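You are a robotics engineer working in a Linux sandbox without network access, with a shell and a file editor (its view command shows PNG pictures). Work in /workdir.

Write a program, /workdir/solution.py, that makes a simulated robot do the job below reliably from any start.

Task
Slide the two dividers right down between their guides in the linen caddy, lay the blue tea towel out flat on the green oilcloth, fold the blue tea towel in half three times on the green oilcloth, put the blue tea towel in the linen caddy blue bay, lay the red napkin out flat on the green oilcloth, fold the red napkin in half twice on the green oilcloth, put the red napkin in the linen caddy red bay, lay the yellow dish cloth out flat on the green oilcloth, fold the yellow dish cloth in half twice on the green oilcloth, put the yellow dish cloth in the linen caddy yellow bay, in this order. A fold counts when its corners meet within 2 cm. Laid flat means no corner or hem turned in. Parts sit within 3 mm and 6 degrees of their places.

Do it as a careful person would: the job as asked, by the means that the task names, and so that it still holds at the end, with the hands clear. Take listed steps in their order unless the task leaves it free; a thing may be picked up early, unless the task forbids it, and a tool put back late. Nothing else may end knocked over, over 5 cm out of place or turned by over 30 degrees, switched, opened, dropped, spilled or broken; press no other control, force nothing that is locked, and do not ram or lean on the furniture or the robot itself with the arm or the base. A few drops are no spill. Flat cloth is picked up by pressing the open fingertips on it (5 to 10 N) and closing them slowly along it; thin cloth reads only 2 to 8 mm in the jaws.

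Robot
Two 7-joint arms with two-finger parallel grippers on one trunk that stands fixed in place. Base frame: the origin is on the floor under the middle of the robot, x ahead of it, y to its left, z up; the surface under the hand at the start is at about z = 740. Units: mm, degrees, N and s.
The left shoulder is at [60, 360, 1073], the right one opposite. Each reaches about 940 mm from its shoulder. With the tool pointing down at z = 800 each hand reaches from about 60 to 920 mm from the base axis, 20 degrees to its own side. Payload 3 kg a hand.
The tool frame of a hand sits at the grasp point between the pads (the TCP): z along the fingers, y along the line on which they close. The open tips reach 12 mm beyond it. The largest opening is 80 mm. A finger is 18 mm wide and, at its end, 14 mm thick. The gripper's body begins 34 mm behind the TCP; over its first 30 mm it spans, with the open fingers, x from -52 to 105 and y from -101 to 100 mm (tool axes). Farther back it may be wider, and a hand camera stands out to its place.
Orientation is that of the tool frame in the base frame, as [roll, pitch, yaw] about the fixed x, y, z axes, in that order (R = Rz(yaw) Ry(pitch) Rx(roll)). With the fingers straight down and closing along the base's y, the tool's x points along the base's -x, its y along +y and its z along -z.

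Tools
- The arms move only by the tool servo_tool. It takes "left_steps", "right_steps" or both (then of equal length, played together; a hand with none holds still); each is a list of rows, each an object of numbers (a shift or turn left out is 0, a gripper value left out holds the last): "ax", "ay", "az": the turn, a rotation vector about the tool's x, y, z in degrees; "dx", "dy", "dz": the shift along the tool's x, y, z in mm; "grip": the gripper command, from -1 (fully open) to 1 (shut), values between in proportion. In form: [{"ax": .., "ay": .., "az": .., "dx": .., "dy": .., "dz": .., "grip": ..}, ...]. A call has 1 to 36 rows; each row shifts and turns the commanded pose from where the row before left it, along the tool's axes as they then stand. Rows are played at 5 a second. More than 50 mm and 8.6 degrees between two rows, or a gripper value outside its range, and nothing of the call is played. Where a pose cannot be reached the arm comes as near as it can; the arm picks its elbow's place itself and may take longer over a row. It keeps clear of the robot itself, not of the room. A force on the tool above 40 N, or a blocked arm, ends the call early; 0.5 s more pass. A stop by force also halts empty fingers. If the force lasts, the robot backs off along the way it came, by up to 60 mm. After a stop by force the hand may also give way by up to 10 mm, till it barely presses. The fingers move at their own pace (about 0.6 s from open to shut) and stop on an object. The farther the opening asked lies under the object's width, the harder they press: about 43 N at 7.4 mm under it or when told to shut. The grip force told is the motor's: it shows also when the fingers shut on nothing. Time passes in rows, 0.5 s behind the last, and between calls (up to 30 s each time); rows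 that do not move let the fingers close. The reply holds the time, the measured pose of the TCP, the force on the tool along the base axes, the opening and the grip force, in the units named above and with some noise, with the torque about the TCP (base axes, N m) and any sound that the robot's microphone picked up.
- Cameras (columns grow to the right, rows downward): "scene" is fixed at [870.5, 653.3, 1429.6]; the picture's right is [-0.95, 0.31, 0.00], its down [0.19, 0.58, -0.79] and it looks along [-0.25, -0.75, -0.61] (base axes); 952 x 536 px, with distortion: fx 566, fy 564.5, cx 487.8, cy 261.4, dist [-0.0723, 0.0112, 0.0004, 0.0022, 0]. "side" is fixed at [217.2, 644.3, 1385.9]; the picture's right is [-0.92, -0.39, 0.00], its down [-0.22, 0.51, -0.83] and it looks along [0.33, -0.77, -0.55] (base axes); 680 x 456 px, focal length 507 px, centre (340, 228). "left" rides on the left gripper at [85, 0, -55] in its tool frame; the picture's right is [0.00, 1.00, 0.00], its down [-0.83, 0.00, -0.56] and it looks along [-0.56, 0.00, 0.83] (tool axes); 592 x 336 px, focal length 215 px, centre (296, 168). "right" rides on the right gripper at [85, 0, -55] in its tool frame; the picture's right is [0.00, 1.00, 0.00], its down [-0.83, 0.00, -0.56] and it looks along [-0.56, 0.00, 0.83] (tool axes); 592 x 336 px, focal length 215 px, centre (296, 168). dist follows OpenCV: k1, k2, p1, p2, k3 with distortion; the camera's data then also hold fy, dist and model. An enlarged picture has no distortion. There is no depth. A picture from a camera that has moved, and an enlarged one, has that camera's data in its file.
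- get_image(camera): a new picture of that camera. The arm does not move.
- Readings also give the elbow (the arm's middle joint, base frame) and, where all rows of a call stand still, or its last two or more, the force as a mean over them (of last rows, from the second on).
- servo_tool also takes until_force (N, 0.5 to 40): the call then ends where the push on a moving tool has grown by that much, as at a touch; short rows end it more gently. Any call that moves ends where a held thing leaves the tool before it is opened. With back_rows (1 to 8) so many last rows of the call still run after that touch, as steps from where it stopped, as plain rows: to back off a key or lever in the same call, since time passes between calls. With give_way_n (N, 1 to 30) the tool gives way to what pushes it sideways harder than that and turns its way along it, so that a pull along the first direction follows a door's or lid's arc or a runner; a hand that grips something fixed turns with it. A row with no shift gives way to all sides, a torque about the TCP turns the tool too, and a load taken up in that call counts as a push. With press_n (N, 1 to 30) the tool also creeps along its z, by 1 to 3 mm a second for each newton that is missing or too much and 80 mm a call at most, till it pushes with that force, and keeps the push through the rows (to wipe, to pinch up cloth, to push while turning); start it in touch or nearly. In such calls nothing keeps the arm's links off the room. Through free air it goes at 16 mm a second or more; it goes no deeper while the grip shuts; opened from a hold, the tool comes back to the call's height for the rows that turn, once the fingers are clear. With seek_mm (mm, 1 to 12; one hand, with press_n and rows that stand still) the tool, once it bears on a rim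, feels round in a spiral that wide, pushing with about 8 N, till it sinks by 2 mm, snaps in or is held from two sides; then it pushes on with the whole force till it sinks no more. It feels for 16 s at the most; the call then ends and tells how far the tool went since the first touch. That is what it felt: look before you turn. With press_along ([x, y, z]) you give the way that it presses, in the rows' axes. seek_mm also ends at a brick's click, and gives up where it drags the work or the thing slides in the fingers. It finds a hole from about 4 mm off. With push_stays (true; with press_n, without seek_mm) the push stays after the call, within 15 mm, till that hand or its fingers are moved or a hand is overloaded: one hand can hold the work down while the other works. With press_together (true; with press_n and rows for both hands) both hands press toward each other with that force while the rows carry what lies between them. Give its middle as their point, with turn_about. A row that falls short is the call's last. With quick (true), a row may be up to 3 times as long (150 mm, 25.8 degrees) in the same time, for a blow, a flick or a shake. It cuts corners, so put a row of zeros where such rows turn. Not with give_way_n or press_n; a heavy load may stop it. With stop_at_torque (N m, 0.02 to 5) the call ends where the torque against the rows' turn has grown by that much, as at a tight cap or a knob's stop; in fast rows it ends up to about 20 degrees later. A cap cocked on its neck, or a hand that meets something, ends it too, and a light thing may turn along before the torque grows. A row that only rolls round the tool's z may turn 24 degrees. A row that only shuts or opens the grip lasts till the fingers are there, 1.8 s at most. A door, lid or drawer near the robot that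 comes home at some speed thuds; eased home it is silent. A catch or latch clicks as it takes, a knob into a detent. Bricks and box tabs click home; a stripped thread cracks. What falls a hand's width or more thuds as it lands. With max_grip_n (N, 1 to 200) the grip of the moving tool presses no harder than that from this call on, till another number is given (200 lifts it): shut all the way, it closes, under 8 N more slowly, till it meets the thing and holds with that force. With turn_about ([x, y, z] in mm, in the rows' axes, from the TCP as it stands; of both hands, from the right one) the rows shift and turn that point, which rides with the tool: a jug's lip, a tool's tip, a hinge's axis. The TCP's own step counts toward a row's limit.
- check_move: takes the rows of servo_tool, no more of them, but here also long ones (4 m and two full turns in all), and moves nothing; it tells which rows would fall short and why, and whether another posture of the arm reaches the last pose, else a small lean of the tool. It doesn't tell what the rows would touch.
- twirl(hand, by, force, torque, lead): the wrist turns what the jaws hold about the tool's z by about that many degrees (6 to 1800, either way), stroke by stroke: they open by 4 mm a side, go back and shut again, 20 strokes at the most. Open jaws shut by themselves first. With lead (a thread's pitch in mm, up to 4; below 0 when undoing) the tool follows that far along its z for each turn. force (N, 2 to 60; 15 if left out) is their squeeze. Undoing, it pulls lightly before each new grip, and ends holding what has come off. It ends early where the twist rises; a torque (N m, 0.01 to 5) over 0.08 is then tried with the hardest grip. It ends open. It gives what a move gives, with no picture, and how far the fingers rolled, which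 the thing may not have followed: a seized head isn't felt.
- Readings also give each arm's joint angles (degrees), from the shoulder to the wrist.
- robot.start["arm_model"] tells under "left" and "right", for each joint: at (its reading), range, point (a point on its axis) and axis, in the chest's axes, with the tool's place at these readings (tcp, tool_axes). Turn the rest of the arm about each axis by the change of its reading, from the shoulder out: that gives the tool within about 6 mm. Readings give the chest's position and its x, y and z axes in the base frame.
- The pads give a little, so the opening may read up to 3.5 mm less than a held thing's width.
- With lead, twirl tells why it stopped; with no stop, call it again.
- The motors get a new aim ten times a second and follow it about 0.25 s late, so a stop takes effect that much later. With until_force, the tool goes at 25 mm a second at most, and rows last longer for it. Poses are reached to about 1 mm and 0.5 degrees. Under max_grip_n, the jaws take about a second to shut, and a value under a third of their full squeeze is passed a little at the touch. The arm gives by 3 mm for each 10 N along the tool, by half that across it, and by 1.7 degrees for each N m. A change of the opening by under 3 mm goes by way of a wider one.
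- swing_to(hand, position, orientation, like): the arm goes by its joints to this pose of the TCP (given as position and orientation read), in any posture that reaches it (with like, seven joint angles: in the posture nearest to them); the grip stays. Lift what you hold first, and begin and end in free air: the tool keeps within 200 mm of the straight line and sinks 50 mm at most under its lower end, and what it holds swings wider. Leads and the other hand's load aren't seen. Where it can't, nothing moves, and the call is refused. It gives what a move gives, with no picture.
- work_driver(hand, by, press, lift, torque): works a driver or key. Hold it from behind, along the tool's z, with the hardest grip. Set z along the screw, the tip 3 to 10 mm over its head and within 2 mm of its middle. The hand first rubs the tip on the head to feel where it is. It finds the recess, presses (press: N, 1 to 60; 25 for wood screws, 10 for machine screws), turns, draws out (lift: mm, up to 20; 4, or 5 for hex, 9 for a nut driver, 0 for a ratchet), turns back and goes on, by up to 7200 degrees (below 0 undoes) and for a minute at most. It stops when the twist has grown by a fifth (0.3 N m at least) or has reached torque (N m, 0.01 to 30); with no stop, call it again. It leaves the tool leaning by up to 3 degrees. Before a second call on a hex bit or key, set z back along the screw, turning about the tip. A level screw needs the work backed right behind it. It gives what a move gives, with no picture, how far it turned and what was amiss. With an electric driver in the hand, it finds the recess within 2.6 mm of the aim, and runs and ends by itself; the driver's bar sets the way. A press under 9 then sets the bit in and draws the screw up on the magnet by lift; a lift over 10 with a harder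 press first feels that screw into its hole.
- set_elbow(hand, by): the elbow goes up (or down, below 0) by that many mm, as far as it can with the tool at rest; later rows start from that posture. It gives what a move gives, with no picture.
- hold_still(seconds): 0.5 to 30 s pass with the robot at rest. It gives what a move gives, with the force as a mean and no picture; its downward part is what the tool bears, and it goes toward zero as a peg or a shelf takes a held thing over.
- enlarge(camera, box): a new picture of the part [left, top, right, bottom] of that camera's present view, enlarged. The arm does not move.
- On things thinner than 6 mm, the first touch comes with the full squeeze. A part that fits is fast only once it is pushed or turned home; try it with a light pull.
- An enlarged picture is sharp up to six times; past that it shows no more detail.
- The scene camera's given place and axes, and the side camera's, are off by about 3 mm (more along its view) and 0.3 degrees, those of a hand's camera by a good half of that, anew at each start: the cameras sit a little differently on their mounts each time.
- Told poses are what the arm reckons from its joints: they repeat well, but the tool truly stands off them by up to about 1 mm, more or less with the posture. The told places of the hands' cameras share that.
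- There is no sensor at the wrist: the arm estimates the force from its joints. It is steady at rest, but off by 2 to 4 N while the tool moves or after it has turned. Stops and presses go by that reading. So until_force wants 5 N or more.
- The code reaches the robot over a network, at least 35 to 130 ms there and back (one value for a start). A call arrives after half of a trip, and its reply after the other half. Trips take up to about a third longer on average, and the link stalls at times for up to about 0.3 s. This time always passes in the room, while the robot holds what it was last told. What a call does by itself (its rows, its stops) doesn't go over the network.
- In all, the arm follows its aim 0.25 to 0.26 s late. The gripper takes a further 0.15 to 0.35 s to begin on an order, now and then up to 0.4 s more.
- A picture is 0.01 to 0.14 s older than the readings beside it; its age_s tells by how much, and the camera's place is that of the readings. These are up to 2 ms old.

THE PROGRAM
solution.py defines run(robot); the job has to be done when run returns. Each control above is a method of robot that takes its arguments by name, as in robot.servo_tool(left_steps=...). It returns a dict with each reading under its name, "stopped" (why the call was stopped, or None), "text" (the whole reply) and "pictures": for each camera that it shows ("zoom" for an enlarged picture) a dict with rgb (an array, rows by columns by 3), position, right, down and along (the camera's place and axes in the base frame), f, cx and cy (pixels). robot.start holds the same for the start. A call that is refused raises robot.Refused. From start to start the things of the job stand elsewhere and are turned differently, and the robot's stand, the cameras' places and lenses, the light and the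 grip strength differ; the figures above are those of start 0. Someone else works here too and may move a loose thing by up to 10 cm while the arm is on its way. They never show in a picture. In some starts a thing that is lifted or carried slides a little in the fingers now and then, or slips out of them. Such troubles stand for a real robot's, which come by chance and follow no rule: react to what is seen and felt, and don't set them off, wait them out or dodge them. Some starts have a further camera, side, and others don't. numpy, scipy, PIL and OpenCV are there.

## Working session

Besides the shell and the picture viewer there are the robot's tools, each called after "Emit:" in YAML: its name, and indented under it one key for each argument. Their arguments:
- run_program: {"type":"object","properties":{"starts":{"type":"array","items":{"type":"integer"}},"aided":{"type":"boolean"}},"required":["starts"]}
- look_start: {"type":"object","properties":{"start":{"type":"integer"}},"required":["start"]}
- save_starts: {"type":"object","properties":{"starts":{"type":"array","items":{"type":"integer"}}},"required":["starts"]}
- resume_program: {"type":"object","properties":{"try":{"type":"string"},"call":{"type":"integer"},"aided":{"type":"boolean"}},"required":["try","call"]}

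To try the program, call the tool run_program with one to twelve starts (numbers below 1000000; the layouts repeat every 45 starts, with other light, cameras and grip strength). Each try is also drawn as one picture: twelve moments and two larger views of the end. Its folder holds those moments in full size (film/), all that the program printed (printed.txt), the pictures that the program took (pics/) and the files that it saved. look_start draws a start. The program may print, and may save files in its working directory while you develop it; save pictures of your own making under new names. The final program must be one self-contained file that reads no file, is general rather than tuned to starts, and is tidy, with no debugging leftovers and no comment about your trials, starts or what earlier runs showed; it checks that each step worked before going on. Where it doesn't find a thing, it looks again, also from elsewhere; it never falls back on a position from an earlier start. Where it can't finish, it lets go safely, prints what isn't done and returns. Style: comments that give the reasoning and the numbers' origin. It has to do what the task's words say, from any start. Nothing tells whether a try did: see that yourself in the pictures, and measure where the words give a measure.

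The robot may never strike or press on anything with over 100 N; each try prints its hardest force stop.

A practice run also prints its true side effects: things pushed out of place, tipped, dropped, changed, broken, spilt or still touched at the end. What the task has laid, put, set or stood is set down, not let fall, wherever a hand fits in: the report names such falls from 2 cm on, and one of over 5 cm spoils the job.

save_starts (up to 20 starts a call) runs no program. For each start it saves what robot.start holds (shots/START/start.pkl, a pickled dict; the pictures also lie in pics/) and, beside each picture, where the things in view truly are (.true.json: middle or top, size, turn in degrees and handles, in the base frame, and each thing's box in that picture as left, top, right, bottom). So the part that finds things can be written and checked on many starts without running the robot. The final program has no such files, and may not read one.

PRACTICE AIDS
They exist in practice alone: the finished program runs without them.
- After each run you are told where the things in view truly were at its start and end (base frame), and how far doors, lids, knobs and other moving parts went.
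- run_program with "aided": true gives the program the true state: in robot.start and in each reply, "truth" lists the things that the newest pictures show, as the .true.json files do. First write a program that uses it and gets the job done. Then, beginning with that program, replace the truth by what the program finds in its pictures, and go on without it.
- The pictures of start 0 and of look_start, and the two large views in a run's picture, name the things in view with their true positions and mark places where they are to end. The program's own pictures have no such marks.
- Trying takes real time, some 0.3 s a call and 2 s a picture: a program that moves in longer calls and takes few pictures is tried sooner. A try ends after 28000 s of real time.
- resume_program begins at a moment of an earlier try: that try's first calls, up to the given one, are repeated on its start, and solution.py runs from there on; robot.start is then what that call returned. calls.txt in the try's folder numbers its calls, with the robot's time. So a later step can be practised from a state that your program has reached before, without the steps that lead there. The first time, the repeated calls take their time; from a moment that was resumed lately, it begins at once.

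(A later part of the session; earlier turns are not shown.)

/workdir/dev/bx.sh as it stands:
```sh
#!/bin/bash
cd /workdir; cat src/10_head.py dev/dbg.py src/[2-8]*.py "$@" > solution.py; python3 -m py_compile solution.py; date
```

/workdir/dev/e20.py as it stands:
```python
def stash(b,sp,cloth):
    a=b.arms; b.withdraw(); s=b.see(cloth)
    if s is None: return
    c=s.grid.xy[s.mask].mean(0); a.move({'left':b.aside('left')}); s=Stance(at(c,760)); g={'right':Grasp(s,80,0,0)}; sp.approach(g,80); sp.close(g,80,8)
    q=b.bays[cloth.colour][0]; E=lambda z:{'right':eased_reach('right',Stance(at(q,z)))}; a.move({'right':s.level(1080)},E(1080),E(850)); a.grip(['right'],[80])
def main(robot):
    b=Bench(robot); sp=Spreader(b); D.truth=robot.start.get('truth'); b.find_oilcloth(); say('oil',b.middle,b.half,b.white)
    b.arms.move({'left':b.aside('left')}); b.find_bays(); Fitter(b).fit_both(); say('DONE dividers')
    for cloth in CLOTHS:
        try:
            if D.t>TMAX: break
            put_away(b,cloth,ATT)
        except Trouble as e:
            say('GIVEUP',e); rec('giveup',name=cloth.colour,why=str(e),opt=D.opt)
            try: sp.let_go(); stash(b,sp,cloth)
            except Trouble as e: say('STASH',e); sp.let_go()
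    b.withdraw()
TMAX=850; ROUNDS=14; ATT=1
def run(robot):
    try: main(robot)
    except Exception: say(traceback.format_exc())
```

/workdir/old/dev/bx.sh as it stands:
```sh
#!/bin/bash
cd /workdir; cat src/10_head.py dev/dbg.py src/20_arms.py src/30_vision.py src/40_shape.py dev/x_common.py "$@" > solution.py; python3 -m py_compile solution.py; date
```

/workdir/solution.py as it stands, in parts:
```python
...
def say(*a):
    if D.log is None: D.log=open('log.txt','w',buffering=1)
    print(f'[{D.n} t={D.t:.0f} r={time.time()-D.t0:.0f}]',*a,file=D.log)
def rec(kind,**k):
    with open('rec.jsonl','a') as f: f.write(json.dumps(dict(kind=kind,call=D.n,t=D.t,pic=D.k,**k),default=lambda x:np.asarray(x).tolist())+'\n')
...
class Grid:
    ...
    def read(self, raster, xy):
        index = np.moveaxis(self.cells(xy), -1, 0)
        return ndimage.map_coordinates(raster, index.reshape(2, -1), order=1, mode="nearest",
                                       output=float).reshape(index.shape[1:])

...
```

```bash
cd /workdir && cat src/60_spread.py
```

```text
# ---------------------------------------------------------------------------------------------
# Laying a cloth out flat
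# ---------------------------------------------------------------------------------------------

class Spreader(Pincher):
    """Cloth is always trailed toward the outer finger. The other way, it would turn over about
    the pinch, and the held hem would end rolled in."""

    def __init__(self, bench):
        super().__init__(bench)
        self.chance = np.random.default_rng(0)      # varies the choice when one keeps failing
        self.last_holds = []
        self.last_way = -1.0                        # the sign of x in which the cloth was last trailed

    def release(self, grasps, jaws, scooped, draw=10.0):
        self.arms.move(each(self.arms.stances(grasps), lambda stance: skimming(stance, 0, 9)), speed=80)
        if scooped:
            self.arms.grip(grasps, [jaws])
        else:
            self.undo(grasps, jaws, draw)

    # ----- with one hand

    def drape(self, cloth, sight, hands=HANDS, noise=0.2):
        """Lifts the cloth by one tip and trails it across the oilcloth: that draws it out, with a
        corner at the trailing end, and gives two hands room to work."""
        choices = []
        for vertex, hand in itertools.product(sight.vertices, hands):
            # Off the oilcloth, only the side of a heap that faces it is known to be free.
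            beyond = max(0.0, vertex.xy[1] - max(sight.ring[:, 1].mean() + 30, self.bench.middle[1] + self.bench.half[1]))
            for grasp in self.grasps(hand, tip_hold(vertex), sight)[:1]:
                worth = 2 * squareness(vertex) - vertex.angle / 90 - 0.3 * grasp.cost - beyond / 5
                choices.append((worth + self.chance.normal(0, noise), hand, grasp))
        if not choices or max(choice[0] for choice in choices) < -4:
            depth = ndimage.distance_transform_edt(sight.mask)
            inside = sight.grid.xy[np.unravel_index(depth.argmax(), depth.shape)]
            choices = [(-grasp.cost, hand, grasp) for hand in hands for angle in (0, 90)
                       for grasp in self.grasps(hand, Hold(inside, toward(angle), 40, -25, 50), sight)[:1]]
        if not choices:
            raise Trouble(f"the {cloth.name} is out of reach")
        _, hand, grasp = max(choices, key=lambda choice: choice[0])
        dbg_draw({hand: grasp}, 'drape')                                                    #DBG
        self.arms.move({OTHER[hand]: self.bench.aside(OTHER[hand])}, speed=550)
        self.trail(cloth, hand, grasp, self.pinch({hand: grasp}))

    def trail(self, cloth, hand, grasp, jaws):
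        drop = 0.9 * math.hypot(cloth.length, cloth.width) - 25
        start = self.bench.middle + (90, SIDE[hand] * 175)
        end = self.bench.middle + (-70, -SIDE[hand] * 105)
        yaw = wrap(heading(start - end) - 90 * grasp.sense, heading(outward(hand, end)) - SIDE[hand] * 35)
        yaw = heading(outward(hand, end)) + SIDE[hand] * np.clip(roll_of(hand, Stance(at(end, TOUCH), yaw)), -150, 75)
        self.arms.glide({hand: eased_reach(hand, self.arms.stance(hand).level(TABLE + 0.9 * drop), 20)}, 1.4)
        for spot, seconds in ((at(start, TABLE + drop), 1.6), (at(end, TOUCH + 25), 2.2)):
            self.arms.glide({hand: eased_reach(hand, Stance(spot, yaw), 20)}, seconds)
        self.release({hand: grasp}, jaws, False)
        self.last_holds = []

    # ----- with two hands

    @staticmethod
    def hanging_yaws(stances):
        """The yaws that keep both holds untwisted once the hands are abreast, as far as the hands'
        bodies allow, and how many degrees are left over."""
        twist = wrap(90 - heading(stances["left"].xy - stances["right"].xy))
        wanted = {hand: SIDE[hand] * (stance.yaw + twist) for hand, stance in stances.items()}
        least = 45 if dist(stances["left"].xy, stances["right"].xy) > 240 else 70
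        yaws = {hand: float(np.clip(yaw, -180 + least, -least)) for hand, yaw in wanted.items()}
        return ({hand: SIDE[hand] * yaws[hand] for hand in HANDS},
                sum(abs(yaws[hand] - wanted[hand]) for hand in HANDS))

    def workable(self, grasps):
        """Whether the arms stay apart on the way to these grasps, in them and on the way up."""
        down = each(grasps, lambda grasp: grasp.stance)
        shut = each(grasps, lambda grasp: grasp.stance.moved(inner_way(grasp.stance, grasp.sense) * grasp.jaws / 2))
        if min(room_between(down), room_between(shut)) < 24:
            return False
        aloft = self.abreast(self.hanging_yaws(shut)[0], self.bench.middle[0], TOUCH + 300,
                             dist(shut["left"].xy, shut["right"].xy))
        ways = [{hand: self.bench.lookout(hand).blend(down[hand].level(self.bench.CRUISE), share) for hand in HANDS}
                for share in (0.5, 0.75)] + [self.wheeled(shut, aloft, share) for share in (0.33, 0.66, 1)]
        return min(map(room_between, ways)) > 14

    def choose(self, pairs, sight, noise):
        """The best pair that the hands can take, with their grasps, or None."""
        best, best_worth = None, 0.0
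        ranked = sorted(((pair.worth + self.chance.normal(0, noise), pair) for pair in pairs), key=lambda p: -p[0])
        for worth, pair in ranked[:14]:
            if worth < best_worth:
                break
            choices = []
            for left, right in (pair.holds, pair.holds[::-1]):
                twist = abs(wrap(90 - heading(left.xy - right.xy)))
                if twist < 115:
                    for both in itertools.product(self.grasps("left", left, sight)[:7], self.grasps("right", right, sight)[:7]):
                        # Abreast, the hands face each other: their outer fingers must be on one side.
                        if both[0].sense != both[1].sense:
                            grasps = dict(zip(HANDS, both))
                            wring = self.hanging_yaws(each(grasps, lambda grasp: grasp.stance))[1]
                            choices.append((worth - 0.02 * (both[0].cost + both[1].cost + twist / 60 + wring / 30), grasps))
            for worth, grasps in sorted(choices, key=lambda choice: -choice[0])[:14]:
                if worth > best_worth and self.workable(grasps):
                    best, best_worth = (pair, grasps), worth
        return best

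    def spread(self, cloth, pair, grasps, turn_over=False):
        """Lifts the cloth by two holds, pulls it taut and trails it onto the oilcloth."""
        middle, half = self.bench.middle, self.bench.half
        jaws = self.pinch(grasps)
        held = self.arms.stances()
        yaws = self.hanging_yaws(held)[0]
        way = grasps["right"].sense * (-1 if turn_over else 1)
        width = dist(held["left"].xy, held["right"].xy)
        taken = jaws + max(hold.tail for hold in pair.holds)

        def hanging_length():
            if pair.hem:
                return cloth.length + cloth.width - pair.hem - taken
            # The wider the holds are apart, the nearer they are to a diagonal, and the less hangs.
            return float(np.clip(cloth.length + cloth.width - width - 2 * taken + 20, 0.72 * cloth.width, cloth.length))

        up = {hand: eased_reach(hand, stance.moved(UP * 110)) for hand, stance in held.items()}
        self.arms.glide(up, 0.8)
        top = TOUCH + hanging_length() + 45
        aloft = self.abreast(yaws, middle[0] + 20, top, width - 4)
        self.arms.trace(lambda share: self.wheeled(up, aloft, share), 1.8)
        # The hands part till the cloth pulls back, and no farther than the oilcloth has room for.
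        widest = min(pair.hem + 5 if pair.hem else math.hypot(cloth.length, cloth.width), 2 * half[1] - 60)
        if widest > width:
            taut = self.abreast(yaws, middle[0] + 20, top, widest)
            self.arms.play(self.arms.route([(taut, 40)]), until_force=6)
        say('taut', [self.arms.gap(h) for h in HANDS], round(dist(*[s.xy for s in self.arms.stances().values()])))   #DBG
        if not all(map(self.holding, HANDS)):
            raise Trouble("the cloth slipped out")
        width = dist(*[stance.xy for stance in self.arms.stances().values()]) - 3
        length = hanging_length()
        top, skim = TOUCH + length + 15, TOUCH + 48

        def placed(x, z):
            return self.leaning_back(lambda back: self.abreast(yaws, x, z, width, -back), 0)

        if way > 0:
            # The stand may reach 25 mm over the oilcloth's far edge.
            last = middle[0] + min(half[0] - 60 - taken, (length - taken) / 2 - 12)
            legs = self.over_edge(lambda x, z, back: self.abreast(yaws, x, z, width, -back), top + 20, skim, min(length, 250), 0)
            self.arms.glide(legs[0][0], 1.6)
            self.arms.follow(self.arms.route(legs[1:] + [(placed(last, skim), 150)]))
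        else:
            # With no edge to draw it over, the hem meets the table at a shallow angle and is drawn on.
            last = max(middle[0] - (length - taken) / 2, middle[0] - half[0] + taken + 40)
            first = min(last + length + 55, middle[0] + half[0] + 10)
            self.arms.glide(self.abreast(yaws, first, top, width), 1.3)
            self.arms.trace(lambda share: placed(first + (last - first) * share,
                                                 np.interp(share, (0, 0.22, 1), (top, top - 42, skim))), 1.8)
        # Between the hands the held hem hangs about 35 mm. They come down backward, which lays it
        # outward, and then draw out the slack that this has left behind them.
        back = -20 if turn_over else opt('back', 5, 20, 35)
        self.arms.glide(placed(last - way * back, TOUCH + 9), 0.8)
        self.last_holds, self.last_way = [stance.xy for stance in self.arms.stances().values()], way
        D.opt.update(way=way, laid=own(cloth.name))                                         #DBG
        self.release(grasps, jaws, turn_over or max(hold.tail for hold in pair.holds) < 0, back + 28)

    # ----- smoothing

    def brush(self, sight, strokes):
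        for start, end in sorted(strokes, key=lambda stroke: -stroke[1][1]):
            way, jaws = unit(end - start), min(dist(start, end), 76.0)
            choices = [(grasp.cost + 0.5 * (SIDE[hand] * (end[1] - self.bench.middle[1]) < 0), hand, grasp) for hand in HANDS
                       for grasp in self.grasps(hand, Hold(start - 14 * way, -way, 20, -jaws, jaws), sight)]
            if choices:
                _, hand, grasp = min(choices, key=lambda choice: choice[0])
                self.stroke(hand, start, grasp.stance, grasp.sense, jaws)

    @staticmethod
    def flaws(cloth, frame):
        """The strokes that would lay down what is missing from the outline, with how much that is.
        A flap reaches as far in from its crease as the outline misses."""
        found = []
        for corner, missing in zip(frame.corners, frame.missing(frame.corners)):
            if missing > 8:
                way = unit(corner - frame.centre)
                found.append((missing, corner - way * (2 * missing + 14), corner + way * 4))
        wanted = (cloth.length, cloth.width) if frame.lengths[0] > frame.lengths[1] else (cloth.width, cloth.length)
        for side, normal in enumerate(frame.normals):
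            depth, point = frame.dent(side)
            if depth > 10:
                found.append((depth, point - normal * (2 * depth + 14), point + normal * 4))
            # A side that is too short has a hem turned in, or standing, at one of its ends.
            short = wanted[side % 2] - frame.lengths[side]
            if short > 15:
                for end, way in zip(frame.along(side, (0, 1)), (-left_of(normal), left_of(normal))):
                    found.append((short, end - way * (short + 14) - normal * 16, end + way * (short + 4) - normal * 16))
        return found

    @staticmethod
    def side_pairs(cloth, frame, last_holds):
        """For a cloth that lies nearly open: its sides, the soundest first."""
        missing = frame.missing(frame.corners)
        pairs = []
        for side, normal in enumerate(frame.normals):
            hem = min(cloth.length, cloth.width, key=lambda size: abs(size - frame.lengths[side]))
            if hem != cloth.length:
                continue
            ends = missing[[side, (side + 1) % 4]]
            holds = []
            for corner, gone, way in zip(frame.along(side, (0, 1)), ends, (left_of(normal), -left_of(normal))):
                point = corner + way * (13 + 1.3 * max(0.0, gone - 8))
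                while frame.missing([point])[0] > 1 and dist(point, corner) < 150:
                    point = point - normal * 2
                holds.append(Hold(point, -normal, 0, TAIL, JAWS))
            worth = 1.3 + 0.1 * abs(normal[0]) - 0.008 * (ends.sum() + frame.dent(side)[0])
            # What the last pinches left is best mended by letting it hang from the opposite side.
            if last_holds:
                worth -= 0.2 * unit(np.mean(last_holds, axis=0) - frame.centre) @ normal
            pairs.append(Pair(worth, holds, hem))
        return pairs

    def lay_flat(self, cloth, rounds=30):
        """Returns the frame of the cloth once it lies flat on the oilcloth."""
        brushed, relaid, best_share, stuck, shoves = 0, 0, 0.0, 0, 0
        self.last_holds = []
        for _ in range(rounds):
            try:
                sight = self.bench.look(cloth)
                if sight is None or (np.abs(sight.ring - self.bench.middle) > self.bench.half).any(-1).mean() > 0.5:
                    self.fetch(cloth)
                    continue
                if shoves < 5 and self.make_room(cloth, sight):
                    shoves += 1
                    continue
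                share = sight.area / (cloth.length * cloth.width)
                stuck = 0 if share > min(best_share + 0.05, 0.75) else stuck + 1
                best_share = max(share, best_share)
                pairs = pairs_of(sight.ring, sight.vertices, cloth, self.last_holds)
                turn_over = False
                if share > 0.75:
                    frame = Frame(sight.ring)
                    flaws = self.flaws(cloth, frame)
                    lengthwise = cloth.length == cloth.width or frame.lengths[0] > frame.lengths[1]
                    worst = max([0.0] + [flaw[0] for flaw in flaws])
                    dbg_frame(frame, flaws)                                                 #DBG
                    if worst < (12 if brushed else 1) and lengthwise and frame.skew < 26 and share > 0.94:
                        dbg_draw({}, 'FLAT'); closeup(self.bench, sight, 'c')               #DBG
                        return sight
                    if flaws and not brushed and worst < 45 and lengthwise:
                        brushed += 1
                        dbg_draw({}, 'brush', flaws); closeup(self.bench, sight, 'c')       #DBG
                        self.brush(sight, [flaw[1:] for flaw in flaws])
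                        continue
                    # What neither brushing nor trailing opens is tucked under; it has to come on top.
                    relaid += brushed
                    turn_over = relaid == 3
                    relaid %= 3
                    pairs = self.side_pairs(cloth, frame, self.last_holds) + [pair._replace(worth=pair.worth - 0.3) for pair in pairs]
                brushed = 0
                choice = self.choose(pairs, sight, 0.02 + 0.03 * stuck) if stuck < 4 and share > 0.28 or stuck == 1 else None
                if choice:
                    dbg_draw(choice[1], f"{'F' if turn_over else 'A' if choice[0].hem else 'D'}{choice[0].worth:.2f}")   #DBG
                    self.spread(cloth, *choice, turn_over)
                else:
                    self.drape(cloth, sight, noise=0.2 + 0.2 * stuck)
                    best_share = 0.0
            except Trouble as trouble:
                say('TROUBLE', trouble); D.opt['trouble'] = str(trouble)[:60]               #DBG
                self.let_go()
                self.last_holds = []
        raise Trouble(f"the {cloth.name} could not be laid flat")

    def fetch(self, cloth):
        """Finds a cloth that lies beside the oilcloth, and drapes it over that."""
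        middle, half = self.bench.middle, self.bench.half
        places = [middle + offset for offset in ((40, half[1] + 90), (-90, half[1] + 160), (200, half[1] + 140), (half[0] + 60, 0))]
        for _ in range(8):
            place = places.pop(0)
            hand = "left" if place[1] > -60 else "right"
            self.arms.move({OTHER[hand]: self.bench.aside(OTHER[hand]), hand: eased_reach(hand, viewpoint(place, 450, 0, 20))}, gap=80)
            sight = self.bench.see(cloth, [hand], place, TABLE + 8)
            if sight and dist(sight.ring.mean(0), place) < 60:
                return self.drape(cloth, sight, [hand])
            if sight:
                places.insert(0, sight.ring.mean(0))
            if not places:
                break
        raise Trouble(f"the {cloth.name} was not found")


    def rescue(self, cloth):
        """Takes a cloth that has fallen into the caddy back to the oilcloth: by a part that shows in
        another bay, else from its own. The fingers keep clear of the dividers and walls."""
        for shift in (0, 40, -40, 0, 20):
            sight = self.bench.look(cloth)
            if sight and sight.area > 0.07 * cloth.length * cloth.width and sight.room(sight.ring.mean(0)) > 40:
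                return
            try:
                self.arms.move({"left": self.bench.aside("left")})
                grid, mask = self.bench.astray_in_caddy(cloth)
                depth = ndimage.distance_transform_edt(mask)
                depth *= np.any([in_bay(bay, grid.xy, vec(-18, -42)) for bay in self.bench.bays.values()], axis=0)
                place = (grid.xy[np.unravel_index(depth.argmax(), depth.shape)] if depth.max() > 12
                         else self.bench.bays[cloth.colour].centre + (0, shift))
                stance = eased_reach("right", Stance(at(place, FLOOR + 12)))
                self.arms.move({"right": eased_reach("right", stance.moved(UP * 110))}, {"right": stance.moved(UP * 55)}, gap=66)
                self.arms.feel("right", stance, 10)
                self.arms.grip(["right"], [50, 35, 20, 0, 0])
                say('rescue', place, depth.max(), self.arms.stance('right').spot, self.arms.gap('right'))   #DBG
                if self.holding("right"):
                    self.trail(cloth, "right", Grasp(stance, 66, 1, 0), JAWS)
            except Trouble as trouble:
                say('RESCUE', trouble)                                                      #DBG
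                self.let_go()
```

```bash
cd /workdir && cat src/65_fold.py src/80_job.py dev/an34.py dev/fake.py
```

```text
# ---------------------------------------------------------------------------------------------
# Folding, and putting away
# ---------------------------------------------------------------------------------------------

# Where a crease is pinched: the middle between the hands, the heading from the right hand to the
# left one, their distance, and how far their fingers lean toward each other.
Span = namedtuple("Span", "centre line width splay")
FAR, LEFT, NEAR, RIGHT = range(4)


def facing(span, z, back=0.0):
    """Both hands on a crease, their cameras outward; the fingers lean `back` across it."""
    way = toward(span.line)
    return {hand: Stance(at(span.centre + SIDE[hand] * way * span.width / 2, z), span.line - 180 * (hand == "left"),
                         back * left_of(way) - SIDE[hand] * way * span.splay) for hand in HANDS}


class Folder(Pincher):
    """The first fold is made by pinching its crease and lifting till the halves hang side by side:
    so they come out even by themselves. Such a pinch loses the lower layers of a folded cloth, so
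    the later folds are made by scooping up one end and turning it over like a page."""

    # ----- the first fold

    def crease(self, frame, sides, jaws):
        """The best way to pinch the line from the middle of one of these sides to the opposite one.
        Upright fingers slip least, so they lean only as far as the wrists need room."""
        found = []
        for side, splay in itertools.product(sides, (-12, -7, 0, 4, 7, 10, 14)):
            ends = [frame.along(k, [0.5])[0] - frame.normals[k] * 17 for k in (side, (side + 2) % 4)]
            for left, right in (ends, ends[::-1]):
                span = Span((left + right) / 2, wrap(heading(left - right), 90), dist(left, right), splay)
                stances = each(facing(span, TOUCH), lambda stance: skimming(stance, jaws, LAYER))
                room = room_between(stances)
                if room > 5 and all(self.bench.fits(hand, stance) for hand, stance in stances.items()):
                    found.append((min(room, 12) - 0.7 * abs(splay) - 0.05 * abs(span.line - 90), span, stances))
        if not found:
            raise Trouble("the crease is out of reach")
        return max(found, key=lambda way: way[0])[1:]

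    def take_up(self, stances, jaws):
        grasps = each(stances, lambda stance: Grasp(stance, jaws, 0, 0))
        dbg_draw(grasps, 'M')                                                               #DBG
        middle = (stances["left"].xy + stances["right"].xy) / 2
        wide = each(stances, lambda stance: stance.moved(unit(stance.xy - middle) * 40).level(self.bench.CRUISE + 40))
        start = self.arms.stances()
        self.arms.trace(lambda share: self.wheeled(start, wide, share), 1.6, jaws)
        self.arms.follow(self.arms.route([(each(stances, lambda stance: stance.moved(UP * rise)), speed)
                                          for rise, speed in ((26, 300), (4, 80))]), jaws)
        self.close(grasps, jaws, 10)
        D.opt['gaps'] = [self.arms.gap(h) for h in stances]; D.opt['shut'] = own(D.last[1].name)   #DBG
        if not all(map(self.holding, stances)):
            self.undo(grasps, jaws)
            return False
        return True

    def draw_on(self, span, hanging, end):
        """Lifts what the hands hold, lowers its hems behind the table's edge and trails it on
        till its middle lies at `end`."""
        top = TOUCH + hanging + 22
        self.arms.glide(facing(span, top), 0.8 + hanging / 200)
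        D.opt.update(up=own(D.last[1].name), upgap=[self.arms.gap(h) for h in HANDS])       #DBG
        square = span._replace(line=90.0)
        legs = self.over_edge(lambda x, z, back: facing(square._replace(centre=vec(x, end[1])), z, back), top, TOUCH + 34, hanging, 18)
        brink, back = vec(self.bench.table_edge - 28, end[1]), -legs.pop(0)[0]["right"].lean[0]
        self.arms.trace(lambda share: facing(span._replace(centre=span.centre + (brink - span.centre) * share,
                                                           line=span.line + (90 - span.line) * share), top, back * share),
                        1.5 + abs(90 - span.line) / 60)
        legs.append((facing(square._replace(centre=end + (hanging / 2, 0)), TOUCH + 18, 18), 130))
        self.arms.follow(self.arms.route(legs))
        D.opt['laid'] = own(D.last[1].name)                                                 #DBG
        if not all(map(self.holding, HANDS)):
            raise Trouble("the cloth slipped out")

    def halve(self, cloth, frame):
        """Halves the cloth's width, and leaves it as a strip that runs from left to right."""
        jaws = 46
        sides = [k for k in (FAR, LEFT) if frame.lengths[k] < 1.15 * cloth.width]
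        span, stances = self.crease(frame, sides, jaws)
        if not self.take_up(stances, jaws):
            return False
        self.draw_on(span, cloth.width / 2 - (jaws / 2 - 5), self.bench.middle + (-10, -15 if cloth.folds == 3 else 0))
        self.arms.grip(HANDS, [60])
        self.arms.move(each(self.arms.stances(), lambda stance: stance.moved(UP * 60)), speed=150)
        return True

    # ----- the later folds

    def scoop(self, frame, bite, layers):
        """Takes all layers at the middle of the left side with the right hand. The outer finger is
        set on the table beside them and the inner one on top; the hand leans so that both bear."""
        thickness, jaws, out = layers * LAYER, bite + 12, frame.normals[LEFT]
        centre = frame.along(LEFT, [0.5])[0] - out * (bite - jaws / 2)
        lean = -out * math.degrees(math.atan(0.6 * thickness / (jaws + 14)))
        stance = skimming(Stance(at(centre, TOUCH), heading(out) - 90, lean), jaws, 0.4 * thickness)
        grasps = {"right": Grasp(stance, jaws, -1, 0)}
        dbg_draw(grasps, 'P')                                                               #DBG
        self.arms.move({"left": self.bench.aside("left")}, speed=550)
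        self.approach(each(grasps, lambda grasp: grasp._replace(stance=stance.moved(UP * 0.6 * thickness))), jaws)
        self.close(grasps, jaws, 10)
        D.opt['gaps'] = [self.arms.gap('right')]; D.opt['shut'] = own(D.last[1].name); prof(self.bench)   #DBG
        if not self.holding("right"):
            self.arms.move({"right": self.arms.stance("right").moved(UP * 40)}, speed=150)
        return self.holding("right")

    def turn_page(self, frame, layers):
        """Carries the left end over to the right one, on a way flatter than a circle so that the
        lower half stays down. Let go, the part in the jaws springs out and covers the rest."""
        bite = opt('bite', *BITES[layers])
        if not self.scoop(frame, bite, layers):
            return False
        held, out = self.arms.stance("right"), frame.normals[RIGHT]
        spot = frame.along(RIGHT, [0.5])[0] - out * (bite - SHORT[layers])
        end = self.over_caddy(Stance(at(spot, TOUCH + 2 * layers * LAYER + 3), heading(-out) - 90))
        height = 0.35 * dist(held.xy, end.xy)
        self.arms.trace(lambda share: {"right": held.blend(end, (1 - math.cos(math.pi * share)) / 2)
                                       .moved(UP * height * math.sin(math.pi * share))}, 3.0)
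        D.opt['laid'] = own(D.last[1].name); prof(self.bench)                               #DBG
        if not self.holding("right"):
            raise Trouble("the cloth slipped out")
        self.arms.grip(["right"], [40])
        D.opt['turned'] = own(D.last[1].name); prof(self.bench)                             #DBG
        self.arms.move({"right": end.moved(UP * 60)}, speed=150)
        dbg_turned(self.bench, frame)                                                       #DBG
        # Its corners may be left standing.
        for corner, way in zip(frame.along(RIGHT, (0, 1)), (left_of(out), -left_of(out))):
            self.stroke("right", corner + way * 18 - out * (bite + 8), Stance(end.spot, end.yaw), 1, bite + 12, 2 * layers * LAYER)
        return True

    def over_caddy(self, stance):
        """Leans the right hand till its body clears the caddy."""
        leaning = (Stance(stance.spot, stance.yaw, (0, -lean)) for lean in range(0, 16, 2))
        return next((stance for stance in leaning if self.bench.fits("right", stance.moved(-UP * 3))), stance)

    def fold(self, cloth, sight, first=0):
        """Makes all folds, and returns the sight of the bundle."""
        for count in range(first, cloth.folds):
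            area = sight.area
            for _ in range(3):
                frame = Frame(sight.ring)
                D.frame = frame; before = own(cloth.name)                                   #DBG
                done = self.turn_page(frame, 2 ** count) if count else self.halve(cloth, frame)
                o = dict(D.opt)                                                             #DBG
                sight = self.bench.look(cloth)
                if sight is None:
                    raise Trouble(f"the {cloth.name} was lost from sight")
                dbg_fold(self.bench, cloth, sight, frame, 2 ** count, o, before, area)      #DBG
                if done:
                    break
            if not 0.4 < sight.area / area < 0.64:
                dbg_draw({}, 'bad')                                                         #DBG
                raise Trouble(f"a fold of the {cloth.name} came out uneven")
        return sight

    # ----- putting away

    def stow(self, cloth, sight):
        """Takes the bundle by its last crease, which holds all layers, and trails it into its bay."""
        hand, (bay, _, room) = "right", self.bench.bays[cloth.colour]
        frame, layers = Frame(sight.ring), 2 ** cloth.folds
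        length, bite = frame.lengths[[FAR, NEAR]].mean(), opt('bite', *BITES['stow'])
        D.frame = frame; before = own(cloth.name)                                           #DBG
        if not self.scoop(frame, bite, layers):
            return False
        hanging = length - bite
        high = self.bench.HIGH_EDGE + 12 + hanging + 20
        self.arms.glide({hand: self.arms.stance(hand).level(high)}, 1.4)
        sideshot(self.bench, hand, hanging); D.opt['up'] = own(cloth.name); D.opt['upgap'] = self.arms.gap(hand)   #DBG
        # The hand starts over the bay's end that is nearer to the caddy's middle.
        way = -1 if bay[0] < self.bench.middle[0] else 1
        last = bay[0] + way * (hanging - length / 2 + 8)
        first = bay[0] - way * (room / 2 + 29)

        def placed(x, z):
            return {hand: eased_reach(hand, Stance(vec(x, bay[1], z), -90 * way))}

        self.arms.glide(placed(first, high), 2.2)
        top, low = TABLE + 30 + 12 + hanging, TOUCH + 6 + layers * LAYER + 10
        self.arms.glide(placed(first, top), 0.6)
        self.arms.trace(lambda share: placed(first + (last - first) * share, np.interp(share, (0, 0.35, 1), (top, top - 12, low))), 2.0)
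        D.opt['laid'] = own(cloth.name); prof(self.bench)                                   #DBG
        if not self.holding(hand):
            raise Trouble("the cloth slipped out")
        self.arms.grip([hand], [40])
        self.arms.move({hand: eased_reach(hand, self.arms.stance(hand).level(self.bench.CRUISE + 20))}, speed=200)
        astray = self.bench.astray_in_caddy(cloth)[1].sum()
        dbg_stow(self.bench, cloth, bay, before, astray)                                    #DBG
        if astray > 1500:
            raise Trouble(f"the {cloth.name} hangs out of its bay")
        return True

BITES = {2: (40,), 4: (44,), 'stow': (44,)}; SHORT = {2: 8, 4: 16}


# ---------------------------------------------------------------------------------------------
# The job
# ---------------------------------------------------------------------------------------------

def put_away(bench, cloth, attempts=8):
    """Lays one cloth flat, folds it and stows it; whatever spoils a fold starts it over."""
    spreader, folder = Spreader(bench), Folder(bench)
    for _ in range(attempts):
        sight = spreader.lay_flat(cloth, ROUNDS)
        rec('flat', name=cloth.colour)                                                      #DBG
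        folded = False
        try:
            folder.fold(cloth, sight)
            folded = True
            for _ in range(3):
                bench.find_bays([cloth.colour])
                sight = bench.look(cloth)
                if sight and folder.stow(cloth, sight):
                    return
        except Trouble as trouble:
            say('REDO', trouble); rec('redo', name=cloth.colour, why=str(trouble), opt=D.opt)   #DBG
            folder.let_go()
            if folded:
                spreader.rescue(cloth)
    raise Trouble(f"the {cloth.name} could not be folded neatly")
import json,sys,glob,re,numpy as np
for d in sorted(glob.glob(f'runs/{sys.argv[1]}_start*'),key=lambda d:int(d.split('start')[1])):
    out={}
    for l in open(d+'/rec.jsonl'):
        r=json.loads(l); n=r.get('name'); o=r.get('opt',{})
        if r['kind']=='look' and not any(x[0]=='F' for x in out.get(n,[])[-9:] if x.startswith('FLAT')) :
            a=o.get('act','').rstrip('0123456789.')[:1]+('+' if o.get('way',0)>0 else '-' if o.get('way',0)<0 else '')+('!' if 'trouble' in o else '')
            out.setdefault(n,[]).append(f"{a}{r['share']*100:.0f}")
        if r['kind']=='flat': out[n].append(f"FLAT{r['dt']:.0f}s")
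        if r['kind']=='fold': out[n].append(f"|M{r['layers']}:{r['errs'][1] if r['layers']==1 else r['errs'][-1]}")
        if r['kind']=='stow': out[n].append(f"|S:{r['errs'][-1]}")
        if r['kind']=='giveup': out.setdefault(n,[]).append('|X '+r['why'].replace('the ','')[-26:])
    for n,v in out.items(): print(d.split('start')[1],n[0],' '.join(v))
"""Smoke test of solution.py against a fake robot that moves as told and draws stored plans on the table."""
import sys,os,pickle,json,glob,numpy as np,cv2,shutil
from scipy.spatial.transform import Rotation as Ro
sys.path.insert(0,'/workdir'); d=f'/tmp/fk_start{sys.argv[1]}'; shutil.rmtree(d,ignore_errors=True); os.makedirs(d); os.chdir(d)
import solution as S
class Robot:
    class Refused(Exception): pass
    def __init__(s,n,looks):
        s.start=pickle.load(open(f'/workdir/shots/{n}/start.pkl','rb')); s.st={k:v for k,v in s.start.items() if k!='pictures'}
        s.truth=sum([json.load(open(f))['things'] for f in glob.glob(f'/workdir/shots/{n}/pics/*.true.json')],[]); s.start['truth']=s.truth; s.looks=looks; s.k=0
        o=[t for t in s.truth if t['name']=='green oilcloth'][0]; s.O=np.array(o.get('centre',o.get('top'))[:2]); s.a=S.Arms(s); s.a.state=s.st
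    def reply(s):
        s.st['time_s']+=2; return dict(s.st,stopped=None,truth=s.truth,text='')
    def servo_tool(s,**k):
        for h in ('left','right'):
            for r in k.get(h+'_steps',[]):
                R=Ro.from_euler('xyz',s.st[h+'_orientation'],degrees=True); d=np.array([r.get('dx',0),r.get('dy',0),r['dz']]); t=np.array([r.get('ax',0),r.get('ay',0),r.get('az',0)])
                m=3 if k.get('quick') else 1; assert np.linalg.norm(d)<=50*m and np.linalg.norm(t)<=8.6*m,(d,t); assert not(k.get('quick') and k.get('press_n'))
                s.st[h+'_position']=list(s.st[h+'_position']+R.apply(d)); s.st[h+'_orientation']=list((R*Ro.from_rotvec(t,degrees=True)).as_euler('xyz',degrees=True))
                s.st[h+'_joint angles']=[0]*6+[S.roll_of(h,s.a.stance(h))]
                if 'grip' in r:
                    assert -1<=r['grip']<=1; g=max(2,40*(1-r['grip'])); s.k+=h=='left' and g>75>s.st[h+'_finger_gap']; s.st[h+'_finger_gap']=g
        return s.reply()
    def swing_to(s,**k): return s.reply()
    def hold_still(s,**k): return s.reply()
    def get_image(s,camera): return dict(pictures={camera:s.start['pictures'][camera]},truth=s.truth)
    def enlarge(s,camera,box):
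        d=pickle.load(open(s.looks[s.k%len(s.looks)],'rb')); plan=cv2.imdecode(d['plans'][-(camera=='right')],1); c=S.hand_camera(s.a.stance(camera))
        z=min(592/(box[2]-box[0]),336/(box[3]-box[1])); f=215*z; cx=296+(296-(box[0]+box[2])/2)*z; cy=168+(168-(box[1]+box[3])/2)*z
        v,u=np.indices((336,592))+0.5; r=np.stack([(u-cx)/f,(v-cy)/f,u*0+1],-1)@c.axes; p=c.position+r*((741-c.position[2])/r[...,2:])
        m=(p[...,1::-1]-(d['origin']-d['O']+s.O)[::-1]).astype(np.float32); rgb=cv2.remap(plan,m,None,1,borderValue=(130,105,90))
        return dict(pictures={'zoom':dict(rgb=rgb,position=c.position,right=c.axes[0],down=c.axes[1],along=c.axes[2],f=f,cx=cx,cy=cy)},truth=s.truth)
n=int(sys.argv[1]); S.run(Robot(n,sorted(glob.glob(f'/workdir/runs/{sys.argv[3]}/look*.pkl'))[1:]))
print(''.join(l[:170].rstrip()+'\n' for l in open('log.txt').readlines()[-int(sys.argv[2]):]))
```

```bash
cd /workdir && cat src/52_caddy.py | sed -n 1,140p; ls runs/043_start*/look*.pkl | head -30; python3 -c "import pyflakes" 
```

```text
# ---------------------------------------------------------------------------------------------
# The dividers
# ---------------------------------------------------------------------------------------------

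PLATE_HALF, PLATE_THICK, PLATE_TOP = 93.0, 6.0, FLOOR + 46.0    # a divider, standing on the floor


def plate_scores(picture, likeness, xy, yaw):
    """For dividers at all these places: how much of the face shows divider wood, less how much
    of a band round the outline does. The stand hides the middle of the lower edge."""
    along, across = at(toward(yaw), 0), at(left_of(toward(yaw)), 0)
    middles = np.c_[xy, np.zeros(len(xy))][:, None]
    view = middles + UP * PLATE_TOP - picture.position
    beside = np.cross(view, along)
    beside *= np.where(beside[..., 2:] < 0, -7, 7) / np.linalg.norm(beside, axis=-1, keepdims=True)

    def seen(lengths, heights, shift=0.0):
        points = middles + [along * u + UP * (FLOOR + z) for u in lengths for z in heights] + shift
        columns, rows = np.moveaxis(picture.pixels(points) - 0.5, -1, 0)
        return ndimage.map_coordinates(likeness, [rows, columns], order=1).mean(-1)

    ends, whole = (-89, -70, 70, 89), np.linspace(-89, 89, 8)
    return ((2 * seen(whole, (26, 43)) + seen(ends, (4, 43))) / 3
            - (2 * seen(whole, (46,), beside) + seen(ends, (0,), -beside) + seen((-98, 98), (4, 23, 43))) / 5)


def woodiness(picture, white, on_green=False):
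    """From 0 to 1 for each pixel. The dividers' wood has a red tint of 0.54 to 0.75, which is 0.12
    or more above the table's; lit by the oilcloth, it falls to 0.25."""
    tints = tint(cv2.GaussianBlur(picture.rgb.astype(np.float32), (0, 0), 0.8)) - white
    red, blue = np.moveaxis(tints, -1, 0)
    table = np.median(np.r_[red[(red > 0.3) & (red < 0.55) & (blue > -0.15)], 0.43])
    likeness = np.clip((red - table - 0.05) / 0.08, 0, 1) * (red < 2 * table) * np.clip(blue / 0.15 + 5 * red, 0, 1)
    likeness *= ~np.any(list(painted(tints).values()), axis=0)
    return np.float32(np.where(on_green, np.clip(red / 0.1 - 1, 0, 1) * (blue < 0.08), likeness))


def plates_in(picture, white, allowed):
    """The dividers that stand in a picture, at places that allowed(xy) accepts."""
    likeness = woodiness(picture, white)
    rows, columns = np.nonzero(opened(likeness > 0.5, 1))
    places = np.unique(np.round(picture.on_level(np.c_[columns, rows] + 0.5, PLATE_TOP - 12) / 5) * 5, axis=0)
    places = places[allowed(places)]
    found, yaws = [], np.arange(0, 180, 4)
    if len(places):
        scores = np.array([plate_scores(picture, cv2.GaussianBlur(likeness, (0, 0), 2), places, yaw) for yaw in yaws])
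        likeness = cv2.GaussianBlur(likeness, (0, 0), 1.0)
        for _ in range(3):
            row, column = np.unravel_index(scores.argmax(), scores.shape)
            first = np.r_[places[column], yaws[row]]
            fit = optimize.minimize(lambda p: -plate_scores(picture, likeness, p[None, :2], p[2])[0], first, method="Nelder-Mead",
                                    options=dict(initial_simplex=first + np.vstack([np.zeros(3), 3 * np.eye(3)]), xatol=0.1))
            if -fit.fun > 0.45: say('plate', round(-fit.fun, 2), fit.x)                     #DBG
            if -fit.fun > 0.6 and allowed(fit.x[None, :2])[0]:
                found.append(Plate(fit.x[:2], wrap(fit.x[2], 90, 180)))
            offsets = places - fit.x[:2]
            scores[:, (np.abs(offsets @ toward(fit.x[2])) < 110) & (np.abs(offsets @ left_of(toward(fit.x[2]))) < 30)] = -1
    return found


def stray_in(pictures, evidence):
    """The pose (x, y, z, yaw, pitch, roll) of a divider that lies anyhow, or None. `evidence` is 1 at
    pixels that show unexplained wood, -1 where there is none, and 0 where other wood is known to be."""
    def sums(pose):
        masks = [picture.silhouette(block(pose[:3], (PLATE_HALF, 23, PLATE_THICK / 2), *pose[3:])) for picture in pictures]
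        return np.sum([(values[mask].sum(), mask.sum()) for values, mask in zip(evidence, masks)], axis=0)

    def cost(pose):
        return -sums(pose)[0]

    guesses = {}
    for picture, values in zip(pictures, evidence):
        wood = opened(values > 0.3, 1)
        rows, columns = np.nonzero(wood & largest(closed(wood, 16)))
        for z in np.arange(TABLE + 4, TABLE + 60, 9) if len(rows) > 60 else ():
            middle, way = line_through(picture.on_level(np.c_[columns, rows] + 0.5, z))
            for roll, pitch in itertools.product((0, 45, 90, 135), (-12, 0, 12)):
                guesses.setdefault(roll, []).append(np.r_[middle, z, heading(way), pitch, roll])
    fits = []
    for pose in [pose for poses in guesses.values() for pose in sorted(poses, key=cost)[:2]]:
        for step in (2.0, 1.0):
            simplex = pose + np.vstack([np.zeros(6), step * np.diag((5, 5, 5, 3, 4, 12))])
            pose = optimize.minimize(cost, pose, method="Nelder-Mead",
                                     options=dict(initial_simplex=simplex, xatol=0.3, fatol=5, maxfev=250)).x
        if TABLE - 6 < pose[2] < TABLE + 70:
            fits.append(pose)
    if fits:
        pose = min(fits, key=cost)
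        score, area = sums(pose)
        dbg_stray(pictures, evidence, pose, score, area)                                    #DBG
        if score > max(0.25 * area, 1000):
            return pose
    return None


def edge_at(picture, points, way, reach):
    """How far from these points, along `way`, the colour changes most steeply. Brightness counts
    less than hue, because of shadows."""
    steps = np.linspace(-reach, reach, 81)
    profile = picture.sample(points[:, None] + steps[:, None] * way)[0].mean(0) @ [[1, 0, 0], [-1, -1, 0.4], [0, 1, 0]]
    slope = np.linalg.norm(ndimage.gaussian_filter1d(profile, 2, axis=0, order=1, mode="nearest"), axis=1)
    peaks = ndimage.label(slope > slope.max() / 2)[0]
    peak = peaks == peaks[slope.argmax()]
    if slope[peak].sum() < 4 or peak[0] or peak[-1]:
        say('NOEDGE', slope[peak].sum(), steps[slope.argmax()], reach)                      #DBG
        raise Trouble("an edge is not where it was expected")
    return np.average(steps[peak], weights=slope[peak] - slope.max() / 2)


def stripe_at(picture, start, end, across, width, reach):
    """The middle of a stripe that runs about from start to end, and its width."""
    line = np.linspace(start, end, 40)
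    edges = [side * width / 2 + edge_at(picture, line + side * width / 2 * across, across, reach) for side in (1, -1)]
    return line.mean(0) + np.mean(edges) * across, edges[0] - edges[1]


class Fitter:
    """Moves the dividers from their stand into the caddy, with the right hand. The guides leave
    1 mm to either side, less than the camera is off; so the divider in the jaws and its place are
    measured in the same pictures, and the camera's error drops out."""

    GRIP = PLATE_TOP - 10.0                 # height of the TCP on a divider that stands
    HOVER = GRIP + 47.0                     # its lower edge is then 8 mm over the caddy's rim
    OFFSET = 16.0                           # held so far off its middle, its nearer end is in view

    def __init__(self, bench):
        self.bench, self.arms = bench, bench.arms
        self.drawn = np.zeros(2)            # how far the stand has been drawn from its place
        self.across = np.zeros(2)           # from the nearer divider to the stand's middle
        self.astray = False                 # a divider has left the stand and is not yet in its slot
        self.filled = []                    # the slots that have their dividers
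        self.misses = 0                     # how often this divider has met a guide

    def go(self, *stances, **options):
        self.arms.move(*({"right": stance} for stance in stances), **options)

    def holding(self, hand="right"):
        return self.arms.loaded(hand) and 2.0 < self.arms.gap(hand) < 9.0

runs/043_start3/look001.pkl
runs/043_start3/look004.pkl
runs/043_start3/look010.pkl
runs/043_start3/look016.pklTraceback (most recent call last):
  File "<string>", line 1, in <module>
    import pyflakes
ModuleNotFoundError: No module named 'pyflakes'
```

```bash
cd /workdir && cat > dev/undef.py <<'E'
import ast,sys,builtins,symtable
src=open(sys.argv[1] if len(sys.argv)>1 else 'solution.py').read()
top=symtable.symtable(src,'s','exec'); known={s.get_name() for s in top.get_symbols() if s.is_assigned() or s.is_imported() or s.is_namespace()}|set(dir(builtins))
used=set()
def walk(t):
    for s in t.get_symbols():
        if s.is_global() and s.is_referenced():
            used.add(s.get_name())
            if s.get_name() not in known: print('undefined',s.get_name(),'in',t.get_name())
        if t.get_type()=='function' and s.is_local() and not s.is_referenced() and not s.is_parameter() and s.get_name()!='_' and not any(s.get_name() in [x.get_name() for x in c.get_symbols()] for c in t.get_children()): print('unused local',s.get_name(),'in',t.get_name())
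    for c in t.get_children(): walk(c)
walk(top)
tree=ast.parse(src); attrs={n.attr for n in ast.walk(tree) if isinstance(n,ast.Attribute)}
defs={n.name for c in ast.walk(tree) if isinstance(c,ast.ClassDef) for n in c.body if isinstance(n,ast.FunctionDef)}
print('unused methods',sorted(d for d in defs-attrs if not d.startswith('__')))
print('unused globals',sorted(s.get_name() for s in top.get_symbols() if (s.is_assigned() or s.is_imported()) and s.get_name() not in used and not s.is_referenced()))
stores={n.attr for n in ast.walk(tree) if isinstance(n,ast.Attribute) and isinstance(n.ctx,ast.Store)}|{t.id for c in ast.walk(tree) if isinstance(c,ast.ClassDef) for n in c.body if isinstance(n,ast.Assign) for t in ast.walk(n) if isinstance(t,ast.Name)}
own={n.attr for n in ast.walk(tree) if isinstance(n,ast.Attribute) and (getattr(n.value,'id',None) in('self','bench','arms','spreader','folder') or getattr(n.value,'attr',None) in('bench','arms'))}
print('unknown attrs',sorted(own-defs-stores))
E
sed -i 's/        except Trouble as e:\n            say(.GIVEUP/XX/' dev/e20.py
python3 - <<'E'
s=open('dev/e20.py').read()
s=s.replace("        except Trouble as e:\n            say('GIVEUP',e);","        except Exception as e:\n            say('GIVEUP',e if isinstance(e,Trouble) else traceback.format_exc());")
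open('dev/e20.py','w').write(s)
E
cat > dev/an34.py <<'E'
import json,sys,glob,re,numpy as np
for d in sorted(glob.glob(f'runs/{sys.argv[1]}_start*'),key=lambda d:int(d.split('start')[1])):
    out={}; flat=set(); t0={}
    try: L=open(d+'/rec.jsonl').readlines()
    except OSError: continue
    for l in L:
        r=json.loads(l); n=r.get('name'); o=r.get('opt',{})
        if n: t0.setdefault(n,r['t'])
        if r['kind']=='look' and n not in flat:
            a=o.get('act','').rstrip('0123456789.'); a=('H' if a=='shove' else a[:1])+('+' if o.get('way',0)>0 else '-' if o.get('way',0)<0 else '')+('!' if 'trouble' in o else '')
            out.setdefault(n,[]).append(f"{a}{r['share']*100:.0f}")
        if r['kind']=='flat': out[n].append(f"FLAT{r['t']-t0[n]:.0f}s"); flat.add(n)
        if r['kind']=='fold': out[n].append(f"|M{r['layers']}:{r['errs'][1] if r['layers']==1 else r['errs'][-1]}")
        if r['kind']=='stow': out[n].append(f"|S:{r['errs'][-1] if r['errs'] else '?'}")
        if r['kind']=='redo': out[n].append('|R '+r['why'].replace('the ','')[-22:]+'|'); flat.discard(n)
        if r['kind']=='giveup': out.setdefault(n,[]).append('|X '+r['why'].replace('the ','')[-16:])
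    for n,v in out.items(): print(d.split('start')[1],n[0],' '.join(v))
E
dev/bx.sh dev/e20.py && python3 dev/undef.py
```

```text
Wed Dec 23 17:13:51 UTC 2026
unused local p in sideshot
unused local p in dbg_turned
unused local size in __init__
unused local contour in missing
unused local beside in find_bays
unused local size in find_bays
unused local way in slots
unused local apart in withdraw
unused local across in plate_scores
unused local beyond in spare
unused local stopped in bear_down
unused local now in bear_down
unused local now in work_jaws
unused local shifts in work_jaws
unused local sense in work_jaws
unused local line in wheeled
unused local middle in wheeled
unused local inside in drape
unused local twist in hanging_yaws
unused local least in hanging_yaws
unused local aloft in workable
unused local share in workable
unused local way in brush
unused local middle in fetch
unused local way in facing
unused methods []
unused globals ['run']
unknown attrs []
```

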